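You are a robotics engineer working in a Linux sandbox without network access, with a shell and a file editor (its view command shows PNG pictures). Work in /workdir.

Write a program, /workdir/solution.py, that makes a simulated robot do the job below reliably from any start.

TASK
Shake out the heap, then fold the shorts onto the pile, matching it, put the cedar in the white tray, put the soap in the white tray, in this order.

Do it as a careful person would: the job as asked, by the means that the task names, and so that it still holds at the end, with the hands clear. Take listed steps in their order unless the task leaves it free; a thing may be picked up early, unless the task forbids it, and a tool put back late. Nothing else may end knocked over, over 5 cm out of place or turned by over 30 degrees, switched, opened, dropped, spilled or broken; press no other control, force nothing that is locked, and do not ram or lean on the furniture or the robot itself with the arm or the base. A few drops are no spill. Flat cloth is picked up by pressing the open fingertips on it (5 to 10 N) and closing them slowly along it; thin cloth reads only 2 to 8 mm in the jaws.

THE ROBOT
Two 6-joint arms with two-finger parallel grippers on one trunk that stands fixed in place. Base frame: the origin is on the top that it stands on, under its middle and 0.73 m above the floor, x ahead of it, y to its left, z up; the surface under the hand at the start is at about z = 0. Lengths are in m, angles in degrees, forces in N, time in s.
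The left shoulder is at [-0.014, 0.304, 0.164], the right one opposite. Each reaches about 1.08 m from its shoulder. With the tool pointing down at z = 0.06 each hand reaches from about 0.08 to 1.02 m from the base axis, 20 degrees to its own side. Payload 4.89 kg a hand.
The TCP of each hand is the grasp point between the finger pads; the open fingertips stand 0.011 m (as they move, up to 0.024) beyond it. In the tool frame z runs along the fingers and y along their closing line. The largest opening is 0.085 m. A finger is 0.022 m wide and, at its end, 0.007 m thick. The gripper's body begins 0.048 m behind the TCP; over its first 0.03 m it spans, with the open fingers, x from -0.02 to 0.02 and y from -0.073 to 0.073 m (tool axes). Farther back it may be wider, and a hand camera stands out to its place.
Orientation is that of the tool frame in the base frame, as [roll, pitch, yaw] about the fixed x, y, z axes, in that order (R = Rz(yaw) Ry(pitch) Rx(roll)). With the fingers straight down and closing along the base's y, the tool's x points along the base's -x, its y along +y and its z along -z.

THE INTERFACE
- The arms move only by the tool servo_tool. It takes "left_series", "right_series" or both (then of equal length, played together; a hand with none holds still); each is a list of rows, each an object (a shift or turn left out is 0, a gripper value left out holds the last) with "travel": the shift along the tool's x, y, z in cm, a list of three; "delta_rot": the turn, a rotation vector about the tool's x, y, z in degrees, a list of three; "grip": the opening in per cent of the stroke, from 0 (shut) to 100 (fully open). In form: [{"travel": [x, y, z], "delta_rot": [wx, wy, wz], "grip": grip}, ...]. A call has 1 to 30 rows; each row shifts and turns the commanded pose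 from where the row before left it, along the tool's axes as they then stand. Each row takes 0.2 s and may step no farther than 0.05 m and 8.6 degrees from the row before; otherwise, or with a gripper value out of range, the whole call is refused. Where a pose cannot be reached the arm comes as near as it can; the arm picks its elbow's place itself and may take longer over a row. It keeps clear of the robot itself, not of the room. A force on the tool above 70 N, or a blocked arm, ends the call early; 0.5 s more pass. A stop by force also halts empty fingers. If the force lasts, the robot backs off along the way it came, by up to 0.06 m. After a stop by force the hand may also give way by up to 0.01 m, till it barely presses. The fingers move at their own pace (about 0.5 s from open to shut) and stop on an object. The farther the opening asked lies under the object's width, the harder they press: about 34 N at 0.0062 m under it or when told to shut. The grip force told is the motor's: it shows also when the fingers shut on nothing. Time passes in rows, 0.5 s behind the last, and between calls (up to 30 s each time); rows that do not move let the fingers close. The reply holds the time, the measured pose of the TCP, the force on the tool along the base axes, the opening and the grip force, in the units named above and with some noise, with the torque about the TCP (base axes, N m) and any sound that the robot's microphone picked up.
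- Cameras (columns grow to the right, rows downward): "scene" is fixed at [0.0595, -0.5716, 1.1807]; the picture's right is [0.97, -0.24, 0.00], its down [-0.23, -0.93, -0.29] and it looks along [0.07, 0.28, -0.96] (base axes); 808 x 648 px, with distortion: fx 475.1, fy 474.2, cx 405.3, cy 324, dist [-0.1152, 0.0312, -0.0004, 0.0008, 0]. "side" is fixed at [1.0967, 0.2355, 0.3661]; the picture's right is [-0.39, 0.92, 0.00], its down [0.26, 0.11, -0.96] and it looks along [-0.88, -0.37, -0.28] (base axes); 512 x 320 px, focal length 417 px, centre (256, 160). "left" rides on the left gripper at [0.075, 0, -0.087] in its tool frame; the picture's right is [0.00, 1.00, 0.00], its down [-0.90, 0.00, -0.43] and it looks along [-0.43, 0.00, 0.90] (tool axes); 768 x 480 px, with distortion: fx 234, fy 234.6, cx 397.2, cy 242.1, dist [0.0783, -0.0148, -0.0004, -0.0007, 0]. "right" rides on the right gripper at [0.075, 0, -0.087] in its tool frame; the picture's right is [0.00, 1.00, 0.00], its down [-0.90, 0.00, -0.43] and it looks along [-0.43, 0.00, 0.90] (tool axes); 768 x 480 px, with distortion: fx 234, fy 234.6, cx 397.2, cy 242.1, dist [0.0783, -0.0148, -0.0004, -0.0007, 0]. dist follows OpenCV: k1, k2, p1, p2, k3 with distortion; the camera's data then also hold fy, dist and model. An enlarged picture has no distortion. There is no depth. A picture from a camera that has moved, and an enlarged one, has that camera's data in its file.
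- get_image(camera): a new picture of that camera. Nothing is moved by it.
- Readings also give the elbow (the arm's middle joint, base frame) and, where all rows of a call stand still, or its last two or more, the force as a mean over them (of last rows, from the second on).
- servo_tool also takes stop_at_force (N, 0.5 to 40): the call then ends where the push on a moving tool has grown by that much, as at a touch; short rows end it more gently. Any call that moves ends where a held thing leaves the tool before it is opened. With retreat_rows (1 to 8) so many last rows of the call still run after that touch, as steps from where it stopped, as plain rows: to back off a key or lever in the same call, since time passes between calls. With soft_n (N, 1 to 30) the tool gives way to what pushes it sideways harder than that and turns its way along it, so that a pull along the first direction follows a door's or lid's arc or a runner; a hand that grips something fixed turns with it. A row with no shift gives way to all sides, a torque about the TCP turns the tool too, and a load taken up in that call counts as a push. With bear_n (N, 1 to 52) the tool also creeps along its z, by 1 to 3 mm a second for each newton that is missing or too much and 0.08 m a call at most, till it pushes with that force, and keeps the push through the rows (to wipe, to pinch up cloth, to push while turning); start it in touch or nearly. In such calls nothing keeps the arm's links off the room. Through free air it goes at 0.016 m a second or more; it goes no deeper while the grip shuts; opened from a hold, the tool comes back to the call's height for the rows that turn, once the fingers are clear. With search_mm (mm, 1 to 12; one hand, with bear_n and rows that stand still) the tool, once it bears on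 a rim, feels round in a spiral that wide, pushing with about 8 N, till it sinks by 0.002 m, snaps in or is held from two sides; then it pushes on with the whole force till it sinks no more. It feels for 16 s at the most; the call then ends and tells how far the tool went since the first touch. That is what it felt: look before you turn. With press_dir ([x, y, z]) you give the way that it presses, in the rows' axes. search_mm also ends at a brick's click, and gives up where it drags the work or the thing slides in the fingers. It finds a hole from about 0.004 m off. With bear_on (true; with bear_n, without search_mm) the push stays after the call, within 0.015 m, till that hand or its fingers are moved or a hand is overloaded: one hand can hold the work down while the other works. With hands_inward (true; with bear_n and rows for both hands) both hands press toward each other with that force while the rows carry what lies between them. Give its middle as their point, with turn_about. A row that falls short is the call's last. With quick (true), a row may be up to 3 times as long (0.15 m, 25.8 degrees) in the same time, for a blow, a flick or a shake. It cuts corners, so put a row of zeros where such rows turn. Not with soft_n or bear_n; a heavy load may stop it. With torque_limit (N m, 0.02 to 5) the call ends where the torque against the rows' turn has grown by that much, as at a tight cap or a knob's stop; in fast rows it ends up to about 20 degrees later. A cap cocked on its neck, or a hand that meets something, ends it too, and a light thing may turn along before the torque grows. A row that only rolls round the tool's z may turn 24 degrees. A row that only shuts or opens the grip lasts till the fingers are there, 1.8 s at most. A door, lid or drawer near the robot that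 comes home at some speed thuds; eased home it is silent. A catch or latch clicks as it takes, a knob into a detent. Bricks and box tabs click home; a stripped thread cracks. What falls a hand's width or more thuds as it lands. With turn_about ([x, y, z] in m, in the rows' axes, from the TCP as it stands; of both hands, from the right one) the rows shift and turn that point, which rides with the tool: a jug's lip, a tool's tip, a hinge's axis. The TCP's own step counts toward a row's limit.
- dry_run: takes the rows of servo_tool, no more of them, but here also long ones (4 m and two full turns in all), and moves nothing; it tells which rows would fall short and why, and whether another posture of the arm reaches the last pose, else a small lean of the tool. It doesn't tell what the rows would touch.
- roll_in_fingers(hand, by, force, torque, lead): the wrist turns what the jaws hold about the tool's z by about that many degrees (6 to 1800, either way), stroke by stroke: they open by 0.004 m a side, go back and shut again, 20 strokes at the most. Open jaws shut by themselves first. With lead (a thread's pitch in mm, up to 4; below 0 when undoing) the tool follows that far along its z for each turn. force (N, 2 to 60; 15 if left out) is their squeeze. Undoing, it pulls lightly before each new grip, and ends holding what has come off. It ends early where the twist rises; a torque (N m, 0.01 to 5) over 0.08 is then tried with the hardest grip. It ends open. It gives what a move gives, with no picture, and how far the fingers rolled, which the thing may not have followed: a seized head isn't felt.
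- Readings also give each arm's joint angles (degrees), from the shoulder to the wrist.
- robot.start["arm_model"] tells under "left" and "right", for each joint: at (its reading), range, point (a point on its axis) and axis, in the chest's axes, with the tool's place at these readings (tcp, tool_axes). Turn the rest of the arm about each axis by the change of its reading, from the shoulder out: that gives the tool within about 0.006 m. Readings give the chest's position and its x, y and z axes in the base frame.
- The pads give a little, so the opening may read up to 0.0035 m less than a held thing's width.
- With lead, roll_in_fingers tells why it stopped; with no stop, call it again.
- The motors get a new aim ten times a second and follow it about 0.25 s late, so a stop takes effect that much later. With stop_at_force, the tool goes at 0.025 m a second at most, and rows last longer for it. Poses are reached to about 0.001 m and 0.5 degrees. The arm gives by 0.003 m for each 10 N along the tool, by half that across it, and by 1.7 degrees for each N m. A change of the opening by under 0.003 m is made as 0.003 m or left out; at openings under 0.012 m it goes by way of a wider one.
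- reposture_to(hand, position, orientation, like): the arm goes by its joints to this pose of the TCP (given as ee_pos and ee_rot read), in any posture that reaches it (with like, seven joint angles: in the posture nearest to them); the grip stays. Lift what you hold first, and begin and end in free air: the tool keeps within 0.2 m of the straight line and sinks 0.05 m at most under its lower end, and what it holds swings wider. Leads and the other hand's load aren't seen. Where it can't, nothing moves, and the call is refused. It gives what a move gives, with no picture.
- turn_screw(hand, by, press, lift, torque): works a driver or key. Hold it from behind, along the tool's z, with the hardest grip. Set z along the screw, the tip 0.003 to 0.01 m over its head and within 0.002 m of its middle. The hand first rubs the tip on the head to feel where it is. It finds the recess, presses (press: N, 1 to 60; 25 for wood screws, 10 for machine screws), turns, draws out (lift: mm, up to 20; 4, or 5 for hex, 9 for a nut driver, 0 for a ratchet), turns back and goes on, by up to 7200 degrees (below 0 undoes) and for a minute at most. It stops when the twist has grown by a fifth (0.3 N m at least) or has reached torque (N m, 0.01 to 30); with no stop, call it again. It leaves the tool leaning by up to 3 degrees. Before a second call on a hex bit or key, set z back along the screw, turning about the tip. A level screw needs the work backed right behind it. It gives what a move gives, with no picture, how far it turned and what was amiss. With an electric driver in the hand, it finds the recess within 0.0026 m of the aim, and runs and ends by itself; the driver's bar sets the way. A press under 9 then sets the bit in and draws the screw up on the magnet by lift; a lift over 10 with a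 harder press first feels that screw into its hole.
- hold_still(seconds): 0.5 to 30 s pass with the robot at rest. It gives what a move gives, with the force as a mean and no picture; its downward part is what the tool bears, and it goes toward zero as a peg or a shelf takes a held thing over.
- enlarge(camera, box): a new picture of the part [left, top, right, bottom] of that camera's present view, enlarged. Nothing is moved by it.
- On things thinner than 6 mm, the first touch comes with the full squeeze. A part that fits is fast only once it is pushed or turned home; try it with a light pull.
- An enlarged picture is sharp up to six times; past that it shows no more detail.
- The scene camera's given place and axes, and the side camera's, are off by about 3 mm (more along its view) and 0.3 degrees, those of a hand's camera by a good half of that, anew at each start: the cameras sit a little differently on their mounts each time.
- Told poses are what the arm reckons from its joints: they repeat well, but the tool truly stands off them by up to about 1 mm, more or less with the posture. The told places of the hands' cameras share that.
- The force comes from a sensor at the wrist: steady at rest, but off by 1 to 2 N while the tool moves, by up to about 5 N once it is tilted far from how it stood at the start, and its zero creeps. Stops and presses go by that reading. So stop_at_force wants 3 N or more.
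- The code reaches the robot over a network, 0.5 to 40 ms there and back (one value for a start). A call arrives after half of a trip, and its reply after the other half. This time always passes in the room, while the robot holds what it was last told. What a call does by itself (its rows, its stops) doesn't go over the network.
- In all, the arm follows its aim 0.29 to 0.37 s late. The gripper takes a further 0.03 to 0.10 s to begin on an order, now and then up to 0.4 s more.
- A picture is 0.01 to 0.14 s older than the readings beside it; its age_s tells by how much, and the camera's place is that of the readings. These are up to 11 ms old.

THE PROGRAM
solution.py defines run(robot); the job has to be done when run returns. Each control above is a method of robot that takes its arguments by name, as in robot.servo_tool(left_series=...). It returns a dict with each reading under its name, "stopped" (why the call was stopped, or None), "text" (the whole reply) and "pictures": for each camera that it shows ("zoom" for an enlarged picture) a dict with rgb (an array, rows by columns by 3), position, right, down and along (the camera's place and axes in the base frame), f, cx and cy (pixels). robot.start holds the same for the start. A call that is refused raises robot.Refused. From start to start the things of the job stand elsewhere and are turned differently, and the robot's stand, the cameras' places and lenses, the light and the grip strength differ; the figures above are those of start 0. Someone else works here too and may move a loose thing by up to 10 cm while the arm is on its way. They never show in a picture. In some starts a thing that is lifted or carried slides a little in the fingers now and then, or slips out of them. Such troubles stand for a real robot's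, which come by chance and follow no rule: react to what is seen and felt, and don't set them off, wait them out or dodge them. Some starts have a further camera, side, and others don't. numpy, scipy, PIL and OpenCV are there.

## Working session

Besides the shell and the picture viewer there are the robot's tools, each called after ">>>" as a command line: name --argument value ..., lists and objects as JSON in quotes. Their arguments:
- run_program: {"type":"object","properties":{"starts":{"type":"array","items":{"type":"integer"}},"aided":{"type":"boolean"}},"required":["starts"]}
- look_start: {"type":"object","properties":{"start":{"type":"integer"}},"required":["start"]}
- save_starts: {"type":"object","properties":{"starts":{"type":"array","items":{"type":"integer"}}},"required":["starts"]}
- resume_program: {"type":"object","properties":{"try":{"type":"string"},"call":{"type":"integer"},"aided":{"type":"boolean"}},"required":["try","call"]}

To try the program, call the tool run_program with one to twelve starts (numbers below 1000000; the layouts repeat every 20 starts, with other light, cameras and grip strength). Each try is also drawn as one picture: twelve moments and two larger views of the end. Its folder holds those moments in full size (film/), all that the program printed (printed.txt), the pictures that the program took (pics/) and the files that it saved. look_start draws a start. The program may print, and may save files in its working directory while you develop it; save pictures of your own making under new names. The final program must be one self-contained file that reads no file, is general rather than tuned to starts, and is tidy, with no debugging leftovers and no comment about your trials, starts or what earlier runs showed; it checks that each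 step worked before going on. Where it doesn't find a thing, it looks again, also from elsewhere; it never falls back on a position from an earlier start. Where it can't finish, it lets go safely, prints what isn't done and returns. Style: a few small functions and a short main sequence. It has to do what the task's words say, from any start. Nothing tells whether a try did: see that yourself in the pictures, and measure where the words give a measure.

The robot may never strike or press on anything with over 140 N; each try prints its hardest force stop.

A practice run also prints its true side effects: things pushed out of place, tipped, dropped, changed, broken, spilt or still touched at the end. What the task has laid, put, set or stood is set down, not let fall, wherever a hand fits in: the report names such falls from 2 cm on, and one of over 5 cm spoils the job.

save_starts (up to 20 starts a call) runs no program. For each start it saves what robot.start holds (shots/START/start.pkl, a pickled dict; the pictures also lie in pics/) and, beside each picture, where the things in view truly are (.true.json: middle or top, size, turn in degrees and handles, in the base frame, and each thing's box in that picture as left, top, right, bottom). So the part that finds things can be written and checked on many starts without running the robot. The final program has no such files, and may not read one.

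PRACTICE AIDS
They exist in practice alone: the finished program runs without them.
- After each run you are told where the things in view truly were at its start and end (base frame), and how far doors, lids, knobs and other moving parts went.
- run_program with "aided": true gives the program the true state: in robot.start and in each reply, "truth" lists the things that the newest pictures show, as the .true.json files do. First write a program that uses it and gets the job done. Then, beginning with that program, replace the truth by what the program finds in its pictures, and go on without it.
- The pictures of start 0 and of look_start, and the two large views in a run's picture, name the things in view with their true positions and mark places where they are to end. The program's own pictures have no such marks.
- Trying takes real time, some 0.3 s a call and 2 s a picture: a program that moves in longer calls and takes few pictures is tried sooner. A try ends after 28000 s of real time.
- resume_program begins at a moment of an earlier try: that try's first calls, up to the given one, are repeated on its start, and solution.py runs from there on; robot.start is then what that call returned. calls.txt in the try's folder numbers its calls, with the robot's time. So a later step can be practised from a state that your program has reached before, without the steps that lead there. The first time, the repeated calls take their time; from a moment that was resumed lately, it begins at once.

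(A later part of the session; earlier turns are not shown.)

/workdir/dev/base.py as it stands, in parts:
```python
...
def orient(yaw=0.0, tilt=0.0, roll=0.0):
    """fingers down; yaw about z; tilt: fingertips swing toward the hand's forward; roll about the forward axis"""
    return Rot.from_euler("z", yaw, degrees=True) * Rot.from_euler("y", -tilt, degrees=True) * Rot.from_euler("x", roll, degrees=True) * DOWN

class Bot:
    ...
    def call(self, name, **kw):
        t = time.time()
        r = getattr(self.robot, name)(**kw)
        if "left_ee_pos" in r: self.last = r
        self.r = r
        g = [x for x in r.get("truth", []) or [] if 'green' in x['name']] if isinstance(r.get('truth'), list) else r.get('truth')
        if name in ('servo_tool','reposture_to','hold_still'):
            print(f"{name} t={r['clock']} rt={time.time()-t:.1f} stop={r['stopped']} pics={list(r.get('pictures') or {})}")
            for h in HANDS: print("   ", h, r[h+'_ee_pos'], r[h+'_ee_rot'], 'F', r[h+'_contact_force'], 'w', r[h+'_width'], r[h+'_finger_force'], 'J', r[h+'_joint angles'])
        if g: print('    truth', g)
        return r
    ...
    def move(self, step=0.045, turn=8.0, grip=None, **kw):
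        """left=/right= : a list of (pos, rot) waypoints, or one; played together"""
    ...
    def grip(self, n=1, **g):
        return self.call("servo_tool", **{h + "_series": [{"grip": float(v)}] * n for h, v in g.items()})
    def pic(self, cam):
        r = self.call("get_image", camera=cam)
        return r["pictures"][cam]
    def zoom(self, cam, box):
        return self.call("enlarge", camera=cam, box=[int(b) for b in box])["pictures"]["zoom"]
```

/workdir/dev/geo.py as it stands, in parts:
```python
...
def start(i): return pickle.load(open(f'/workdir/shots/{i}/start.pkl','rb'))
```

View /workdir/runs/002_start0/pics/002_left.png

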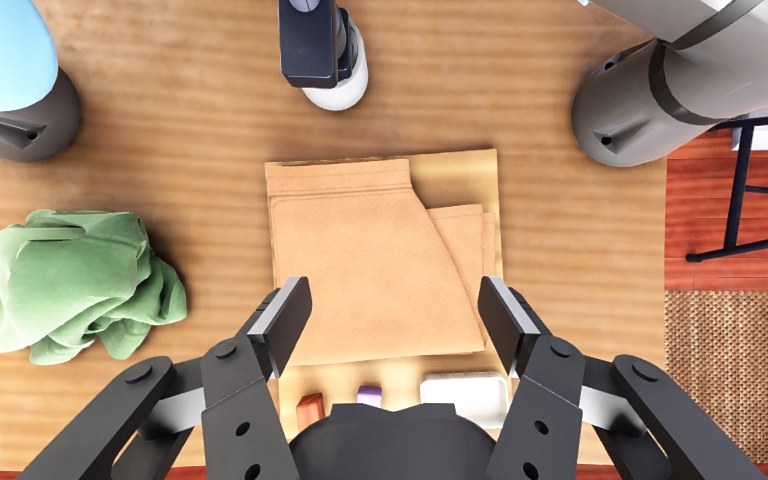

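View /workdir/runs/002_start0/pics/003_right.png

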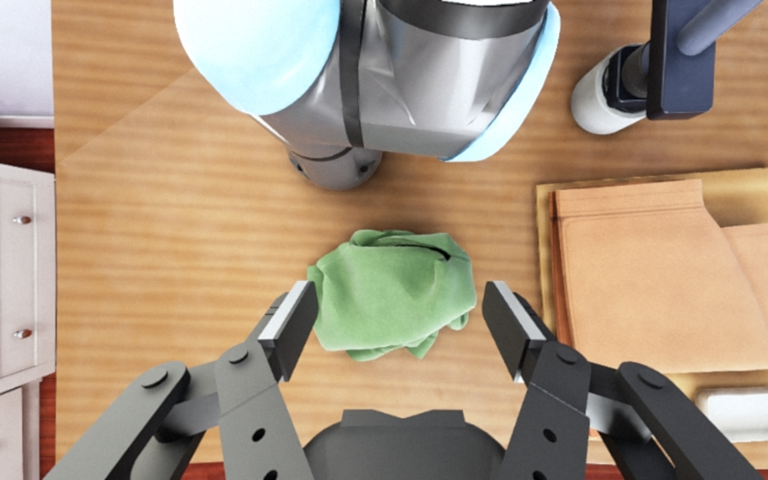

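View /workdir/runs/002_start0/pics/009_zoom.png

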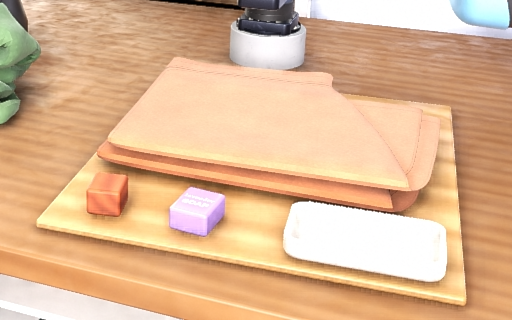

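View /workdir/runs/002_start0/pics/010_zoom.png

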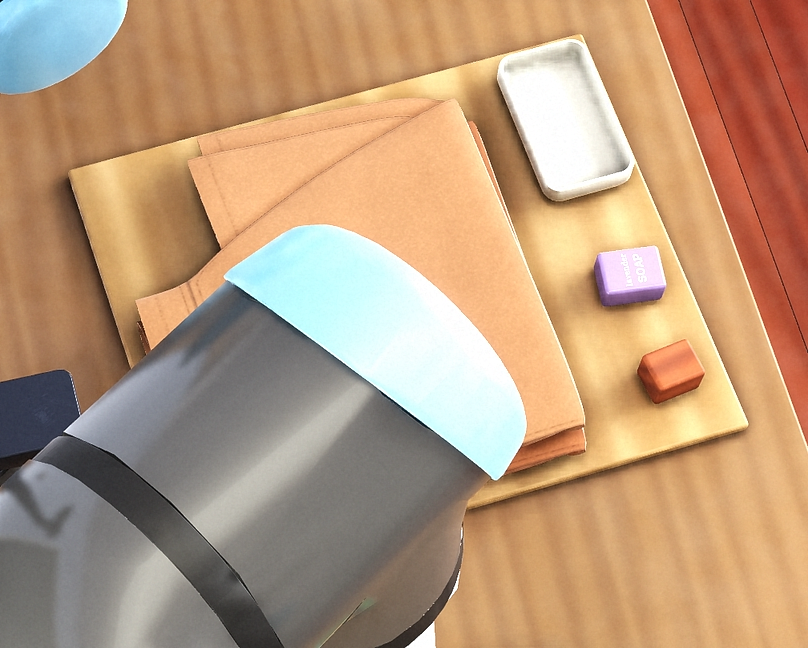

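```bash
cd /workdir; python3 - <<'E'
import re
s=open('dev/base.py').read()
s=s.replace("""        if g: print('    truth', g)""","""        if g and name in ('servo_tool','reposture_to','hold_still'): print('    truth', {k:v for k,v in g[0].items() if k not in ('name','box')})""")
open('dev/base.py','w').write(s)
E
cat dev/base.py > solution.py; cat >> solution.py <<'E'

def run(robot):
    b = Bot(robot)
    b.move(left=([0.27, 0.12, 0.16], orient(0, -25)), right=([0.31, -0.32, 0.2], orient(0, 0)))
    b.zoom('left', [180, 40, 600, 400])
    b.move(left=([0.45, 0.3, 0.3], orient(0, 0)), right=([0.31, -0.32, 0.085], orient(0, 0)))
    b.grip(right=0)
    b.pic('right')
    b.move(right=([0.42, -0.32, 0.6], orient(0, 0)), left=([0.45, 0.15, 0.35], orient(-90, 65)))
    b.call('hold_still', seconds=1)
    b.pic('left'); b.pic('side'); b.pic('scene')
E
```

```text
(no output)
```

>>> run_program --starts '[0]' --aided true

```text
start 0: the program ran to its end; ended at 16 s after 10 calls; force stops 0; side effects: shorts is still touched; picture: runs/003_start0/film.png
truly, at the start (base frame, m): green shorts middle [0.299, -0.319, 0.033], its own corners (two of the hem, then the upper outer ends) [[0.253, -0.309, 0.001], [0.262, -0.438, 0.001], [0.367, -0.437, 0.006], [0.392, -0.289, 0.002]], the middle of its top edge [0.319, -0.395, 0.001], 18% lying open; cedar middle [0.481, -0.028, 0.02], turned 100.0 degrees; cedar dish top [0.467, 0.186, 0.012], turned 94.0 degrees; soap middle [0.476, 0.052, 0.018], turned 85.0 degrees; white tray middle [0.467, 0.186, 0.017], turned 94.0 degrees; linen board middle [0.317, 0.082, 0.004], turned 94.0 degrees; folded orange shorts middle [0.264, 0.082, 0.032], turned 95.0 degrees; folded orange shorts middle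 [0.283, 0.082, 0.016], turned 92.0 degrees
truly, at the end (base frame, m): green shorts middle [0.393, -0.315, 0.39], its own corners (two of the hem, then the upper outer ends) [[0.307, -0.288, 0.148], [0.396, -0.378, 0.399], [0.388, -0.366, 0.359], [0.427, -0.295, 0.177]], the middle of its top edge [0.434, -0.358, 0.311], 11% lying open; cedar middle [0.481, -0.028, 0.02], turned 100.0 degrees; cedar dish top [0.467, 0.186, 0.012], turned 94.0 degrees; soap middle [0.476, 0.052, 0.018], turned 85.0 degrees; white tray middle [0.467, 0.186, 0.017], turned 94.0 degrees; folded orange shorts middle [0.264, 0.082, 0.032], turned 95.0 degrees; linen board middle [0.317, 0.082, 0.004], turned 94.0 degrees; folded orange shorts middle [0.283, 0.082, 0.016], turned 92.0 degrees
.8, -0.1, 179.9] F [-1.4, 0.2, -0.8] w 0.0853 0.0 J [-2.1, -14.2, 0.0, 109.0, 94.6, 89.8, -2.1]
    right [0.3101, -0.3199, 0.0846] [-179.8, -0.1, 180.0] F [0.0, 0.0, 0.4] w 0.0853 0.2 J [-7.8, -26.9, 0.0, 150.4, 123.4, 90.2, -7.8]
    truth {'centre': [0.298, -0.318, 0.032], 'corners': [[0.353, -0.213, 0.001], [0.205, -0.245, 0.033], [0.261, -0.468, 0.003], [0.38, -0.442, 0.004]], 'top_z': 0.107, 'own_corners': [[0.253, -0.309, 0.001], [0.262, -0.438, 0.001], [0.367, -0.437, 0.006], [0.392, -0.289, 0.002]], 'lies_open': 0.18, 'neck': [0.319, -0.395, 0.001]}
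servo_tool t=10.7 rt=28.8 stop=None pics=[]
    left [0.4499, 0.2989, 0.3011] [-180.0, -0.1, 179.9] F [-1.5, 0.3, -1.3] w 0.0853 0.0 J [-1.9, -14.2, 0.0, 109.0, 94.7, 90.0, -2.0]
    right [0.3103, -0.3199, 0.0856] [-179.9, -0.1, 180.0] F [-0.1, -0.2, 1.1] w 0.0061 8.3 J [-7.9, -27.1, 0.0, 150.3, 123.2, 90.1, -7.8]
    truth {'centre': [0.299, -0.319, 0.03], 'corners': [[0.353, -0.213, 0.001], [0.204, -0.247, 0.034], [0.263, -0.468, 0.005], [0.39, -0.431, 0.01]], 'top_z': 0.092, 'own_corners': [[0.253, -0.309, 0.001], [0.263, -0.439, 0.002], [0.368, -0.436, 0.008], [0.392, -0.289, 0.002]], 'lies_open': 0.17, 'neck': [0.319, -0.395, 0.001]}
servo_tool t=14.1 rt=14.7 stop=None pics=[]
    left [0.4505, 0.15, 0.3501] [179.4, 65.0, 89.9] F [-2.4, 2.4, 1.7] w 0.0853 0.0 J [-12.6, -14.6, 0.0, 116.7, 78.0, 27.6, -117.1]
    right [0.4186, -0.3209, 0.5999] [-179.9, 0.2, 180.0] F [-0.3, 0.4, -2.5] w 0.0048 34.0 J [-5.6, -6.9, 0.0, 56.2, 49.6, 90.1, -5.6]
    truth {'centre': [0.397, -0.315, 0.39], 'corners': [[0.401, -0.201, 0.205], [0.309, -0.293, 0.147], [0.39, -0.408, 0.318], [0.507, -0.364, 0.462]], 'top_z': 0.604, 'own_corners': [[0.321, -0.301, 0.146], [0.4, -0.379, 0.399], [0.395, -0.367, 0.359], [0.44, -0.287, 0.179]], 'lies_open': 0.11, 'neck': [0.443, -0.359, 0.312]}
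hold_still t=15.6 rt=4.9 stop=None pics=[]
    left [0.4504, 0.1502, 0.3497] [179.6, 65.0, 90.1] F [-2.1, 2.7, 1.8] w 0.0853 0.2 J [-12.6, -14.5, 0.0, 116.6, 77.8, 27.6, -117.2]
    right [0.4184, -0.3209, 0.5999] [-179.8, 0.3, 180.0] F [-0.1, -0.2, -2.2] w 0.0048 33.6 J [-5.6, -7.0, 0.0, 56.3, 49.6, 90.1, -5.6]
    truth {'centre': [0.392, -0.314, 0.39], 'corners': [[0.404, -0.205, 0.205], [0.297, -0.278, 0.151], [0.381, -0.405, 0.317], [0.505, -0.362, 0.46]], 'top_z': 0.604, 'own_corners': [[0.307, -0.287, 0.148], [0.396, -0.378, 0.399], [0.388, -0.365, 0.359], [0.426, -0.294, 0.177]], 'lies_open': 0.11, 'neck': [0.433, -0.358, 0.311]}
```

```bash
cd /workdir; ls runs/003_start0/pics; grep servo runs/003_start0/printed.txt; cd runs/003_start0/pics; python3 -c "
import cv2,numpy as np
a=[cv2.imread(f) for f in ['008_left.png','009_side.png','010_scene.png','002_zoom.png']]
a=[cv2.resize(x,(int(x.shape[1]*480/x.shape[0]),480)) for x in a]
W=max(a[0].shape[1]+a[1].shape[1],a[2].shape[1]+a[3].shape[1])
r=[np.hstack(a[:2]),np.hstack(a[2:])]
r=[np.pad(x,((0,0),(0,W-x.shape[1]),(0,0))) for x in r]
cv2.imwrite('/workdir/dev/a.jpg',np.vstack(r))"
```

```text
000_left.json
000_left.png
000_right.json
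000_right.png
000_scene.json
000_scene.png
000_side.json
000_side.png
002_zoom.json
002_zoom.png
007_right.json
007_right.png
010_left.json
010_left.png
011_side.json
011_side.png
012_scene.json
012_scene.png
servo_tool t=3.0 rt=1.9 stop=stopped in row 7 (right hand): the arm was blocked; the commanded pose is now the measured one pics=[]
servo_tool t=5.0 rt=3.6 stop=None pics=[]
servo_tool t=10.7 rt=28.8 stop=None pics=[]
servo_tool t=14.1 rt=14.7 stop=None pics=[][ WARN:0@0.008] global loadsave.cpp:275 findDecoder imread_('008_left.png'): can't open/read file: check file path/integrity
[ WARN:0@0.008] global loadsave.cpp:275 findDecoder imread_('009_side.png'): can't open/read file: check file path/integrity
[ WARN:0@0.008] global loadsave.cpp:275 findDecoder imread_('010_scene.png'): can't open/read file: check file path/integrity
Traceback (most recent call last):
  File "<string>", line 4, in <module>
    a=[cv2.resize(x,(int(x.shape[1]*480/x.shape[0]),480)) for x in a]
                         ^^^^^^^
AttributeError: 'NoneType' object has no attribute 'shape'
```

View /workdir/dev/a.jpg

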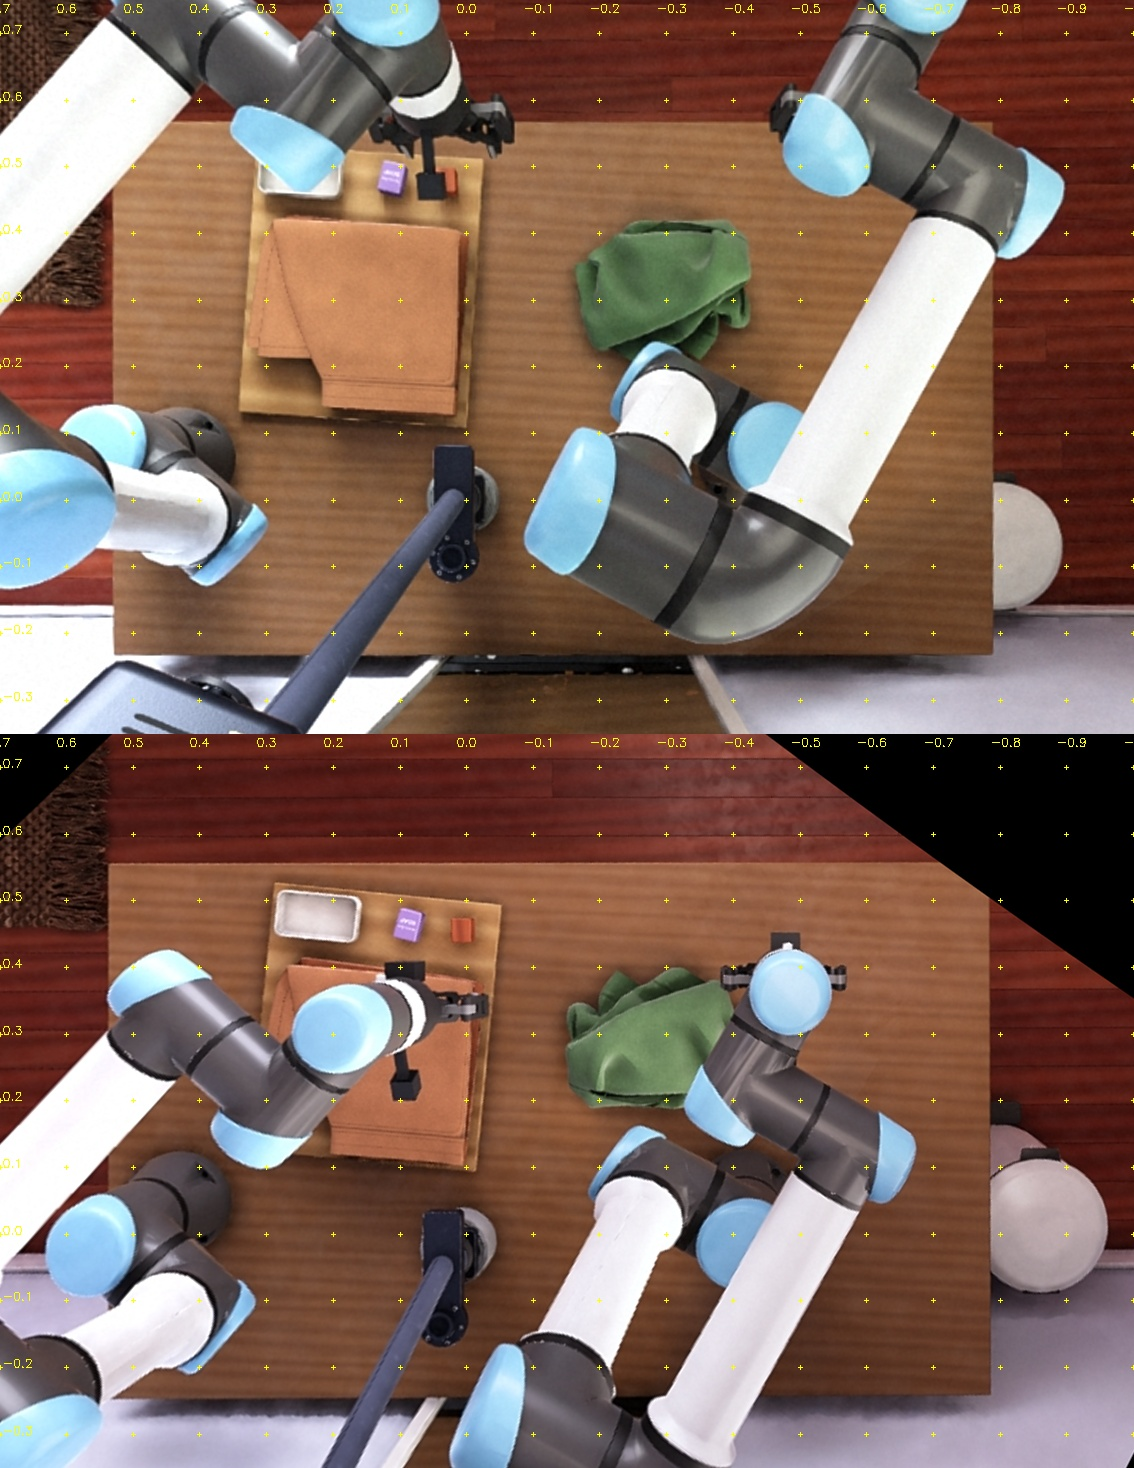

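```bash
cd /workdir; cat > dev/m.py <<'E'
#!/usr/bin/env python3
import sys,cv2,numpy as np,os,glob
def montage(files,out='/workdir/dev/a.jpg',H=400,Wmax=1700):
    rows=[[]]
    for f in files:
        x=cv2.imread(f) if isinstance(f,str) else f
        x=cv2.resize(x,(int(x.shape[1]*H/x.shape[0]),H),interpolation=cv2.INTER_AREA)
        if isinstance(f,str): cv2.putText(x,os.path.basename(f)[:-4],(4,16),0,0.55,(0,255,255),2)
        if sum(i.shape[1] for i in rows[-1])+x.shape[1]>Wmax and rows[-1]: rows.append([])
        rows[-1].append(x)
    r=[np.hstack(a) for a in rows]; W=max(x.shape[1] for x in r)
    cv2.imwrite(out,np.vstack([np.pad(x,((0,0),(0,W-x.shape[1]),(0,0))) for x in r]),[1,88])
if __name__=='__main__':
    a=sys.argv[1:]; H=400
    if a[0].isdigit(): H=int(a.pop(0))
    montage(a,H=H)
E
chmod +x dev/m.py; dev/m.py 480 runs/003_start0/pics/{002*,01*}.png; sed -n 1,4p runs/003_start0/printed.txt | cut -c1-200
```

```text
servo_tool t=3.0 rt=1.9 stop=stopped in row 7 (right hand): the arm was blocked; the commanded pose is now the measured one pics=[]
    left [0.2911, 0.1073, 0.1726] [-179.9, -22.3, -180.0] F [-1.0, 1.5, -0.3] w 0.0853 0.0 J [26.7, -3.3, 0.0, 117.0, 93.7, 80.1, 24.9]
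    right [0.3377, -0.3403, 0.2068] [-179.3, -0.2, -180.0] F [-0.3, 0.0, 0.2] w 0.0853 0.0 J [-10.9, -32.3, 0.0, 133.2, 100.9, 90.8, -10.9]
    truth {'centre': [0.299, -0.319, 0.033], 'corners': [[0.354, -0.214, 0.001], [0.206, -0.245, 0.034], [0.261, -0.468, 0.002], [0.38, -0.443, 0.003]], 'top_z': 0.115, 'own_corners': [[0.253, -0.309,
```

View /workdir/dev/a.jpg

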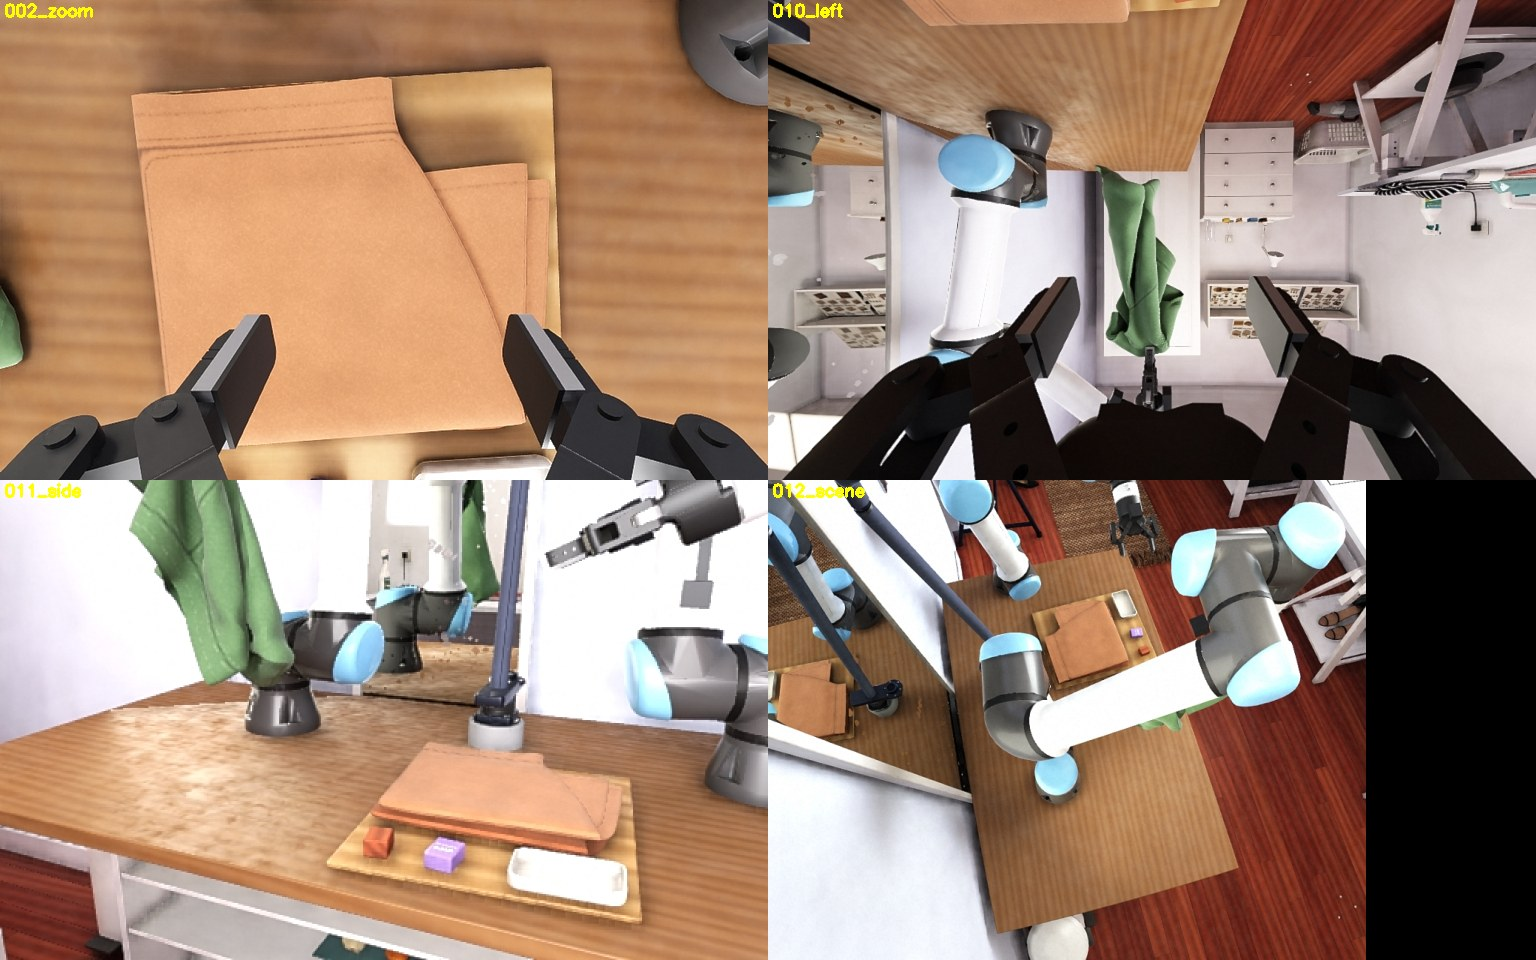

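```bash
cd /workdir; cat > dev/kin.py <<'E'
import numpy as np, pickle
from scipy.spatial.transform import Rotation as Rot
from base import orient
M=pickle.load(open('/workdir/shots/0/start.pkl','rb'))['arm_model']
CH=np.array([0,0,0.164])
IDX=[0,1,3,4,5,6]
def rodr(a,t):
    K=np.array([[0,-a[2],a[1]],[a[2],0,-a[0]],[-a[1],a[0],0]]); return np.eye(3)+np.sin(t)*K+(1-np.cos(t))*K@K
def fk(h,q):
    m=M[h]; R=np.eye(3); t=np.zeros(3); pts=[]; axs=[]
    for i,qi in zip(IDX,q):
        p=np.array(m['point'][i]); a=np.array(m['axis'][i]); a=a/np.linalg.norm(a)
        pts.append(R@p+t+CH); axs.append(R@a)
        S=rodr(a,np.radians(qi-m['at'][i])); t=R@(p-S@p)+t; R=R@S
    return R@np.array(m['tcp'])+t+CH, R@np.array(m['tool_axes']).T, np.array(pts), np.array(axs)
def home(h): return np.array(M[h]['at'])[IDX]
def ik1(h,p,R,q):
    q=np.array(q,float); lo,hi=np.array(M[h]['range'])[IDX].T
    for it in range(60):
        P,S,pts,axs=fk(h,q)
        e=np.r_[p-P,0.3*Rot.from_matrix(R@S.T).as_rotvec()]
        if np.linalg.norm(e)<2e-4: break
        J=np.vstack([np.cross(axs,P-pts).T,0.3*axs.T])
        dq=np.degrees(J.T@np.linalg.solve(J@J.T+1e-4*np.eye(6),e)); dq*=min(1,10/np.abs(dq).max())
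        q=np.clip(q+dq,lo,hi)
    return q,np.linalg.norm(e)
def ik(h,p,R,q=None,n=8):
    q=home(h) if q is None else q
    P,S,_,_=fk(h,q); S=Rot.from_matrix(S); v=(S.inv()*R).as_rotvec(); p=np.array(p,float)
    for k in range(1,n+1): q,e=ik1(h,P+(p-P)*k/n,(S*Rot.from_rotvec(v*k/n)).as_matrix(),q)
    return q,e
def capsules(h,q):
    P,S,pts,axs=fk(h,q); b,sh,el,w1,w2,w3=pts
    lat=sh-b; lat/=np.linalg.norm(lat)
    elu=el+lat*0.131
    cam=P+S@np.array([0.075,0,-0.095])
    c={'base':(b*[1,1,0],b,0.07),'sh':(b,sh+lat*0.03,0.062),'upper':(sh,elu,0.05),'elbow':(el-lat*0.01,elu+lat*0.02,0.06),'fore':(el,w1,0.04),
       'w1':(w1-lat*0.02,w1+lat*0.1,0.042),'w2':(w1+lat*0.127-(w2-w1-lat*0.127)*0.25,w2,0.042) ,}
    wc=P-S[:,2]*0.242
    c['w2']=(w2-(wc-w2)*0.25,wc,0.042)
    c['w3']=(wc-S[:,2]*0.025,P-S[:,2]*0.1,0.04)
    c['fing']=(P-S[:,2]*0.06-S[:,1]*0.045,P-S[:,2]*0.06+S[:,1]*0.045,0.022)
    c['cam']=(cam,cam-S[:,2]*0.01,0.022)
    return c
def segd(a,b,c,d):
    t=np.linspace(0,1,15)[:,None]; A=a+(b-a)*t; B=c+(d-c)*t
    return np.linalg.norm(A[:,None]-B[None],axis=-1).min()
def clear(h,q):
    c=capsules(h,q); out={}
    out['wall']=min(min(a[0],b[0])-r for a,b,r in c.values())+0.235
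    out['table']=min(min(a[2],b[2])-r for k,(a,b,r) in c.items() if k not in('base','fing'))
    out['self']=min(segd(*c[i][:2],*c[j][:2])-c[i][2]-c[j][2] for i in('base','sh','upper') for j in('w1','w2','w3','fing','cam'))
    out['fore']=min(segd(*c['fore'][:2],*c[j][:2])-c['fore'][2]-c[j][2] for j in('w3','fing','cam'))
    out['mast']=min(segd(np.array([-0.02,0.01,0]),np.array([-0.05,0.01,1]),a,b)-r-0.02 for a,b,r in c.values())
    return {k:round(float(v),3) for k,v in out.items()}
def between(ql,qr):
    a,b=capsules('left',ql),capsules('right',qr)
    return min((round(float(segd(*x[:2],*y[:2])-x[2]-y[2]),3),i,j) for i,x in a.items() for j,y in b.items())
def show(h,p,R,q=None):
    q,e=ik(h,p,R,q); print(h,p,np.round(q).astype(int),'ERR %.3f'%e if e>1e-3 else '',clear(h,q)); return q
if __name__=='__main__':
    print(clear('right',[-10.9,-32.3,133.2,100.9,90.8,-10.9]))
    for h in('left','right'):
        print(h)
        for x in np.arange(0.7,0.1,-0.05):
            s=''
            for y in np.arange(0.4,-0.81,-0.05):
                q,e=ik(h,[x,y,0.012],orient(0),n=4); c=clear(h,q)
                s+=' -' if e>1e-3 else ' '+('.' if min(c.values())>0.015 else min(c,key=c.get)[0])
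            print('%.2f'%x,s)
        print('     '+''.join('%2d'%abs(round(y*10)) if i%2==0 else '  ' for i,y in enumerate(np.arange(0.4,-0.81,-0.05))))
E
cd dev; python3 kin.py
```

```text
{'wall': 0.011, 'table': 0.102, 'self': 0.146, 'fore': 0.082, 'mast': 0.173}
left
0.70  . . . . . . . . . . . . . - - - - - - - - - - - -
0.65  . . . . . . . . . . . . . . - - - - - - - - - - -
0.60  . . . . . . . . . . . . . . . - - - - - - - - - -
0.55  . . . . . . . . . . . . . . . . - - - - - - - - -
0.50  . . . . . . . . . . . . . . . . - - - - - - - - -
0.45  . . . . . . . . . . . . . . . . . - - - - - - - -
0.40  . . . . . . . . . . . . . . . . . - - - - - - - -
0.35  . . . . . . . . . . . . . . . . . . - - - - - - -
0.30  s . . . . . . . . . . . . . . . . . - - - - - - -
0.25  - - s . . . . . . . . . . . . m m m - - - - - - -
0.20  - - - - . . . . . . . . . . . m m m - - - - - - -
0.15  - - - - s . . . . . . . . . m m m m - - - - - - -
      4   3   2   1   0   1   2   3   4   5   6   7   8
right
0.70  - - - - . . . . . . . . . . . . . . . . . . . . .
0.65  - - - . . . . . . . . . . . . . . . . . . . . . .
0.60  - - . . . . . . . . . . . . . . . . . . . . . . .
0.55  - . . . . . . . . . . . . . . . . . . . . . . . .
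0.50  - . . . . . . . . . . . . . . . . . . . . . . . .
0.45  . . . . . . . . . . . . . . . . . . . . . . . . .
0.40  . . . . . . . . . . . . . . . . . . . . . . . . .
0.35  . . . . . . . . . . . . . . . . . . . . . . . . .
0.30  . . . . . . . . . . . . . . . . s s . . . . . . .
0.25  m . . . . . . . . . . . . . s - - - - s . . . . .
0.20  m m . . . . . . . . . . . - - - - - - - s . . . .
0.15  m m . . . . . . . . . . s - - - - - - - - s . . .
      4   3   2   1   0   1   2   3   4   5   6   7   8
```

```bash
cd /workdir; cat >> dev/base.py <<'E'

def frame(z, x):
    z = np.array(z, float); z /= np.linalg.norm(z)
    x = np.array(x, float); x -= z * (x @ z); x /= np.linalg.norm(x)
    return Rot.from_matrix(np.stack([x, np.cross(z, x), z], 1))

def aim(yaw, tilt, spin=0.0):
    """fingers tilted from straight down toward heading yaw; spin 0: camera below/behind, 180: above/ahead"""
    return orient(yaw, tilt) * Rot.from_euler('z', spin, degrees=True)

def truth(b):
    return [x for x in b.last['truth'] if 'green' in x['name']][0]
E
cd dev; python3 - <<'E'
from kin import *
from base import *
for yaw in (-50,-70,-90):
  for sp in (0,90,-90):
    print(yaw,sp,end=' '); ql=show('left',[0.42,-0.3,0.18],aim(yaw,80,sp))
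for z in (0.7,0.8,0.9):
  for yaw in (-50,-70):
    ql=show('left',[0.4,-0.33,z],aim(yaw,90,0))
for z in (0.7,0.8,0.9):
  for yaw in (15,45,70):
    qr=show('right',[0.42,-0.33,z],aim(yaw,90,0))
print()
for z in (0.1,0.2,0.4):
  for yaw in (45,70,90,120,150):
    print(yaw,end=' ');qr=show('right',[0.42,-0.33,z],aim(yaw,80,0))
E
```

```text
-50 0 left [0.42, -0.3, 0.18] [ 55  49  97 225  95   1]  {'wall': 0.095, 'table': 0.057, 'self': 0.218, 'fore': 0.06, 'mast': 0.075}
-50 90 left [0.42, -0.3, 0.18] [ 55  49  97 225  95 -89]  {'wall': 0.095, 'table': 0.057, 'self': 0.218, 'fore': 0.06, 'mast': 0.075}
-50 -90 left [0.42, -0.3, 0.18] [ 55  49  97 225  95  91]  {'wall': 0.095, 'table': 0.057, 'self': 0.218, 'fore': 0.06, 'mast': 0.075}
-70 0 left [0.42, -0.3, 0.18] [ 47  48  98 225  67  -4]  {'wall': 0.11, 'table': 0.057, 'self': 0.22, 'fore': 0.049, 'mast': 0.126}
-70 90 left [0.42, -0.3, 0.18] [ 47  48  98 225  67 -94]  {'wall': 0.11, 'table': 0.057, 'self': 0.22, 'fore': 0.049, 'mast': 0.126}
-70 -90 left [0.42, -0.3, 0.18] [ 47  48  98 225  67  86]  {'wall': 0.11, 'table': 0.057, 'self': 0.22, 'fore': 0.049, 'mast': 0.126}
-90 0 left [0.42, -0.3, 0.18] [ 40  50  93 218  41 -12]  {'wall': 0.124, 'table': 0.059, 'self': 0.236, 'fore': 0.049, 'mast': 0.164}
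-90 90 left [0.42, -0.3, 0.18] [  40   50   93  218   41 -102]  {'wall': 0.124, 'table': 0.059, 'self': 0.236, 'fore': 0.049, 'mast': 0.164}
-90 -90 left [0.42, -0.3, 0.18] [ 40  50  93 218  41  78]  {'wall': 0.124, 'table': 0.059, 'self': 0.236, 'fore': 0.049, 'mast': 0.164}
left [0.4, -0.33, 0.7] [ 59  27  55 172  99   0]  {'wall': 0.089, 'table': 0.102, 'self': 0.297, 'fore': 0.08, 'mast': 0.098}
left [0.4, -0.33, 0.7] [ 50  25  58 173  70   0]  {'wall': 0.103, 'table': 0.102, 'self': 0.298, 'fore': 0.077, 'mast': 0.115}
left [0.4, -0.33, 0.8] [ 59  33  30 153  99   0]  {'wall': 0.089, 'table': 0.102, 'self': 0.289, 'fore': 0.08, 'mast': 0.075}
left [0.4, -0.33, 0.8] [ 50  30  35 155  70   0]  {'wall': 0.103, 'table': 0.102, 'self': 0.29, 'fore': 0.077, 'mast': 0.104}
left [0.4, -0.33, 0.9] [ 59  52   2 120  98   0] ERR 0.253 {'wall': 0.089, 'table': 0.102, 'self': 0.278, 'fore': 0.081, 'mast': 0.059}
left [0.4, -0.33, 0.9] [ 50  49   2 123  70   0] ERR 0.270 {'wall': 0.103, 'table': 0.102, 'self': 0.279, 'fore': 0.077, 'mast': 0.106}
right [0.42, -0.33, 0.7] [ -75  -50   88   12    0 -116] ERR 0.005 {'wall': 0.148, 'table': 0.102, 'self': 0.295, 'fore': 0.063, 'mast': 0.033}
right [0.42, -0.33, 0.7] [ -64  -21   74  -38   19 -175] ERR 0.026 {'wall': 0.165, 'table': 0.102, 'self': 0.221, 'fore': 0.053, 'mast': 0.195}
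right [0.42, -0.33, 0.7] [ -52   -7   64  -33   32 -175] ERR 0.026 {'wall': 0.202, 'table': 0.102, 'self': 0.188, 'fore': 0.06, 'mast': 0.271}
right [0.42, -0.33, 0.8] [ -75  -39   67    4    0 -114] ERR 0.005 {'wall': 0.163, 'table': 0.102, 'self': 0.299, 'fore': 0.063, 'mast': 0.092}
right [0.42, -0.33, 0.8] [ -64  -10   46  -54   19 -175] ERR 0.026 {'wall': 0.2, 'table': 0.102, 'self': 0.188, 'fore': 0.043, 'mast': 0.275}
right [0.42, -0.33, 0.8] [ -52    6   31  -53   32 -175] ERR 0.026 {'wall': 0.225, 'table': 0.102, 'self': 0.164, 'fore': 0.048, 'mast': 0.311}
right [0.42, -0.33, 0.9] [ -75  -25   38   -6    0 -109] ERR 0.005 {'wall': 0.186, 'table': 0.102, 'self': 0.284, 'fore': 0.063, 'mast': 0.184}
right [0.42, -0.33, 0.9] [ -65   21    2  -66   19 -175] ERR 0.180 {'wall': 0.225, 'table': 0.102, 'self': 0.174, 'fore': 0.034, 'mast': 0.344}
right [0.42, -0.33, 0.9] [ -53   36    2  -66   32 -175] ERR 0.262 {'wall': 0.225, 'table': 0.102, 'self': 0.156, 'fore': 0.038, 'mast': 0.313}

45 right [0.42, -0.33, 0.1] [ -63   -7  163   96   20 -151]  {'wall': 0.207, 'table': 0.021, 'self': 0.013, 'fore': 0.064, 'mast': 0.293}
70 right [0.42, -0.33, 0.1] [ -51    9  144   81   33 -164]  {'wall': 0.225, 'table': 0.021, 'self': 0.099, 'fore': 0.066, 'mast': 0.309}
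90 right [0.42, -0.33, 0.1] [ -43   18  130   72   43 -169]  {'wall': 0.225, 'table': 0.021, 'self': 0.144, 'fore': 0.069, 'mast': 0.283}
120 right [0.42, -0.33, 0.1] [ -29   28  111   61   60 -174]  {'wall': 0.225, 'table': 0.021, 'self': 0.219, 'fore': 0.074, 'mast': 0.248}
150 right [0.42, -0.33, 0.1] [ -17   36   98   54   77 -175] ERR 0.014 {'wall': 0.225, 'table': 0.021, 'self': 0.256, 'fore': 0.079, 'mast': 0.218}
45 right [0.42, -0.33, 0.2] [ -63  -34  153   59   20 -151]  {'wall': 0.124, 'table': 0.102, 'self': 0.051, 'fore': 0.064, 'mast': 0.111}
70 right [0.42, -0.33, 0.2] [ -51   -8  137   58   33 -164]  {'wall': 0.197, 'table': 0.102, 'self': 0.097, 'fore': 0.066, 'mast': 0.262}
90 right [0.42, -0.33, 0.2] [ -43    5  124   54   43 -169]  {'wall': 0.225, 'table': 0.102, 'self': 0.143, 'fore': 0.069, 'mast': 0.283}
120 right [0.42, -0.33, 0.2] [ -29   19  107   47   60 -174]  {'wall': 0.225, 'table': 0.102, 'self': 0.2, 'fore': 0.074, 'mast': 0.248}
150 right [0.42, -0.33, 0.2] [ -17   28   93   41   77 -175] ERR 0.014 {'wall': 0.225, 'table': 0.102, 'self': 0.23, 'fore': 0.079, 'mast': 0.218}
45 right [0.42, -0.33, 0.4] [ -63  -42  125   23   20 -151]  {'wall': 0.103, 'table': 0.102, 'self': 0.148, 'fore': 0.064, 'mast': 0.065}
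70 right [0.42, -0.33, 0.4] [ -51  -20  114   23   33 -164]  {'wall': 0.142, 'table': 0.102, 'self': 0.183, 'fore': 0.066, 'mast': 0.174}
90 right [0.42, -0.33, 0.4] [ -43   -7  104   22   43 -169]  {'wall': 0.197, 'table': 0.102, 'self': 0.185, 'fore': 0.069, 'mast': 0.247}
120 right [0.42, -0.33, 0.4] [ -29    9   88   18   60 -174]  {'wall': 0.225, 'table': 0.102, 'self': 0.189, 'fore': 0.074, 'mast': 0.248}
150 right [0.42, -0.33, 0.4] [ -17   20   74   14   77 -175] ERR 0.014 {'wall': 0.225, 'table': 0.102, 'self': 0.19, 'fore': 0.079, 'mast': 0.218}
```

```bash
cd /workdir; cat > solution.py <<'E'
import sys; sys.path.insert(0,'/workdir/dev')
from base import *

def corner(b,i): return np.array(truth(b)['own_corners'][i])
def run(robot):
    b = Bot(robot)
    b.move(left=([0.40, 0.1, 0.3], orient(-65, 80)), right=([0.35, -0.36, 0.15], orient(0, 0)))
    b.move(right=([0.31, -0.32, 0.085], orient(0, 0)))
    b.move(right=(None,None), grip=0)
    b.move(right=([0.42, -0.32, 0.62], orient(0, 0)))
    b.call('hold_still', seconds=1)
    b.pic('left')
    c = corner(b,3); R=orient(-65,80); z=R.apply([0,0,1])
    b.move(left=(c-0.1*z+[0,0,0.01],R))
    b.pic('left')
    c = corner(b,3)
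    b.move(left=(c+0.01*z+[0,0,0.01],R), step=0.025)
    b.pic('left')
    b.move(left=(None,None), grip=0)
    b.pic('left')
    b.move(left=([0.40,-0.25,0.55],orient(-65,60)), right=([0.42, -0.5, 0.55], orient(0, 0)))
    b.pic('side')
    b.move(right=(None,None), grip=100)
    b.move(left=([0.40,-0.3,0.75],orient(-65,80)), right=([0.5, -0.62, 0.4], orient(-60, -70)))
    b.call('hold_still', seconds=1)
    b.pic('side'); b.pic('right')
E
```

```text
(no output)
```

>>> run_program --starts '[0]' --aided true

```text
start 0: the program ran to its end; ended at 28 s after 19 calls; force stops 0; side effects: none; picture: runs/004_start0/film.png
truly, at the start (base frame, m): green shorts middle [0.299, -0.319, 0.033], its own corners (two of the hem, then the upper outer ends) [[0.253, -0.309, 0.001], [0.262, -0.438, 0.001], [0.367, -0.437, 0.006], [0.392, -0.289, 0.002]], the middle of its top edge [0.319, -0.395, 0.001], 18% lying open; cedar middle [0.481, -0.028, 0.02], turned 100.0 degrees; cedar dish top [0.467, 0.186, 0.012], turned 94.0 degrees; soap middle [0.476, 0.052, 0.018], turned 85.0 degrees; white tray middle [0.467, 0.186, 0.017], turned 94.0 degrees; linen board middle [0.317, 0.082, 0.004], turned 94.0 degrees; folded orange shorts middle [0.264, 0.082, 0.032], turned 95.0 degrees; folded orange shorts middle [0.283, 0.082, 0.016], turned 92.0 degrees
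truly, at the end (base frame, m): green shorts middle [0.423, -0.495, 0.031], its own corners (two of the hem, then the upper outer ends) [[0.311, -0.484, 0.001], [0.425, -0.584, 0.001], [0.526, -0.465, 0.005], [0.454, -0.501, 0.002]], the middle of its top edge [0.487, -0.463, 0.001], 16% lying open; cedar middle [0.481, -0.028, 0.02], turned 100.0 degrees; cedar dish top [0.467, 0.186, 0.012], turned 94.0 degrees; soap middle [0.476, 0.052, 0.018], turned 85.0 degrees
493, 0.5498] [-179.8, 59.7, 115.3] F [-2.2, 0.9, 1.2] w 0.0 27.7 J [47.9, 11.1, 0.0, 78.1, 147.8, 75.3, -8.7]
    right [0.421, -0.4998, 0.5493] [179.8, 0.3, -179.9] F [-0.1, 0.4, -1.9] w 0.0044 5.4 J [-33.9, -11.8, 0.0, 69.3, 57.6, 89.7, -34.0]
    truth {'centre': [0.417, -0.511, 0.303], 'corners': [[0.49, -0.451, 0.234], [0.355, -0.442, 0.442], [0.339, -0.564, 0.12], [0.517, -0.564, 0.439]], 'top_z': 0.547, 'own_corners': [[0.313, -0.516, 0.062], [0.406, -0.559, 0.35], [0.509, -0.55, 0.236], [0.451, -0.534, 0.088]], 'lies_open': 0.1, 'neck': [0.479, -0.511, 0.181]}
servo_tool t=23.6 rt=8.1 stop=None pics=[]
    left [0.4015, -0.2494, 0.5498] [-179.8, 59.9, 115.2] F [-2.3, 1.1, 1.1] w 0.0 27.1 J [47.9, 11.1, 0.0, 78.3, 148.1, 75.3, -8.7]
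    right [0.4209, -0.4997, 0.5498] [179.9, 0.4, -179.9] F [0.2, 0.3, 0.6] w 0.0853 0.0 J [-33.9, -11.9, 0.0, 69.2, 57.7, 89.7, -34.0]
    truth {'centre': [0.423, -0.495, 0.031], 'corners': [[0.473, -0.394, 0.006], [0.306, -0.47, 0.002], [0.369, -0.593, 0.008], [0.544, -0.56, 0.002]], 'top_z': 0.094, 'own_corners': [[0.311, -0.484, 0.001], [0.425, -0.584, 0.001], [0.526, -0.465, 0.005], [0.454, -0.501, 0.002]], 'lies_open': 0.16, 'neck': [0.487, -0.463, 0.001]}
servo_tool t=26.7 rt=5.3 stop=None pics=[]
    left [0.4002, -0.2998, 0.7498] [-179.3, 79.9, 115.8] F [-1.9, 0.2, 1.7] w 0.0 27.5 J [50.7, 21.4, 0.0, 48.6, 149.5, 76.1, -2.4]
    right [0.5001, -0.6205, 0.3996] [-179.3, -70.2, 119.5] F [-0.5, 1.8, -3.0] w 0.0853 0.1 J [-46.9, 35.7, 0.0, 44.6, 10.5, 77.9, 4.7]
    truth {'centre': [0.423, -0.495, 0.031], 'corners': [[0.473, -0.394, 0.006], [0.306, -0.47, 0.002], [0.369, -0.593, 0.008], [0.544, -0.56, 0.002]], 'top_z': 0.095, 'own_corners': [[0.311, -0.484, 0.001], [0.425, -0.584, 0.001], [0.526, -0.465, 0.005], [0.454, -0.501, 0.002]], 'lies_open': 0.16, 'neck': [0.487, -0.463, 0.001]}
hold_still t=28.2 rt=1.2 stop=None pics=[]
    left [0.3999, -0.2993, 0.7503] [-179.3, 80.0, 115.9] F [-2.5, 0.4, 1.8] w 0.0 27.9 J [50.7, 21.3, 0.0, 48.7, 149.7, 76.0, -2.4]
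    right [0.5, -0.6204, 0.3997] [-179.4, -70.2, 119.6] F [-0.5, 1.8, -2.7] w 0.0853 0.0 J [-46.9, 35.7, 0.0, 44.6, 10.5, 78.0, 4.6]
    truth {'centre': [0.423, -0.495, 0.031], 'corners': [[0.473, -0.394, 0.006], [0.306, -0.47, 0.002], [0.369, -0.593, 0.008], [0.544, -0.56, 0.002]], 'top_z': 0.095, 'own_corners': [[0.311, -0.484, 0.001], [0.425, -0.584, 0.001], [0.526, -0.465, 0.005], [0.454, -0.501, 0.002]], 'lies_open': 0.16, 'neck': [0.487, -0.463, 0.001]}
```

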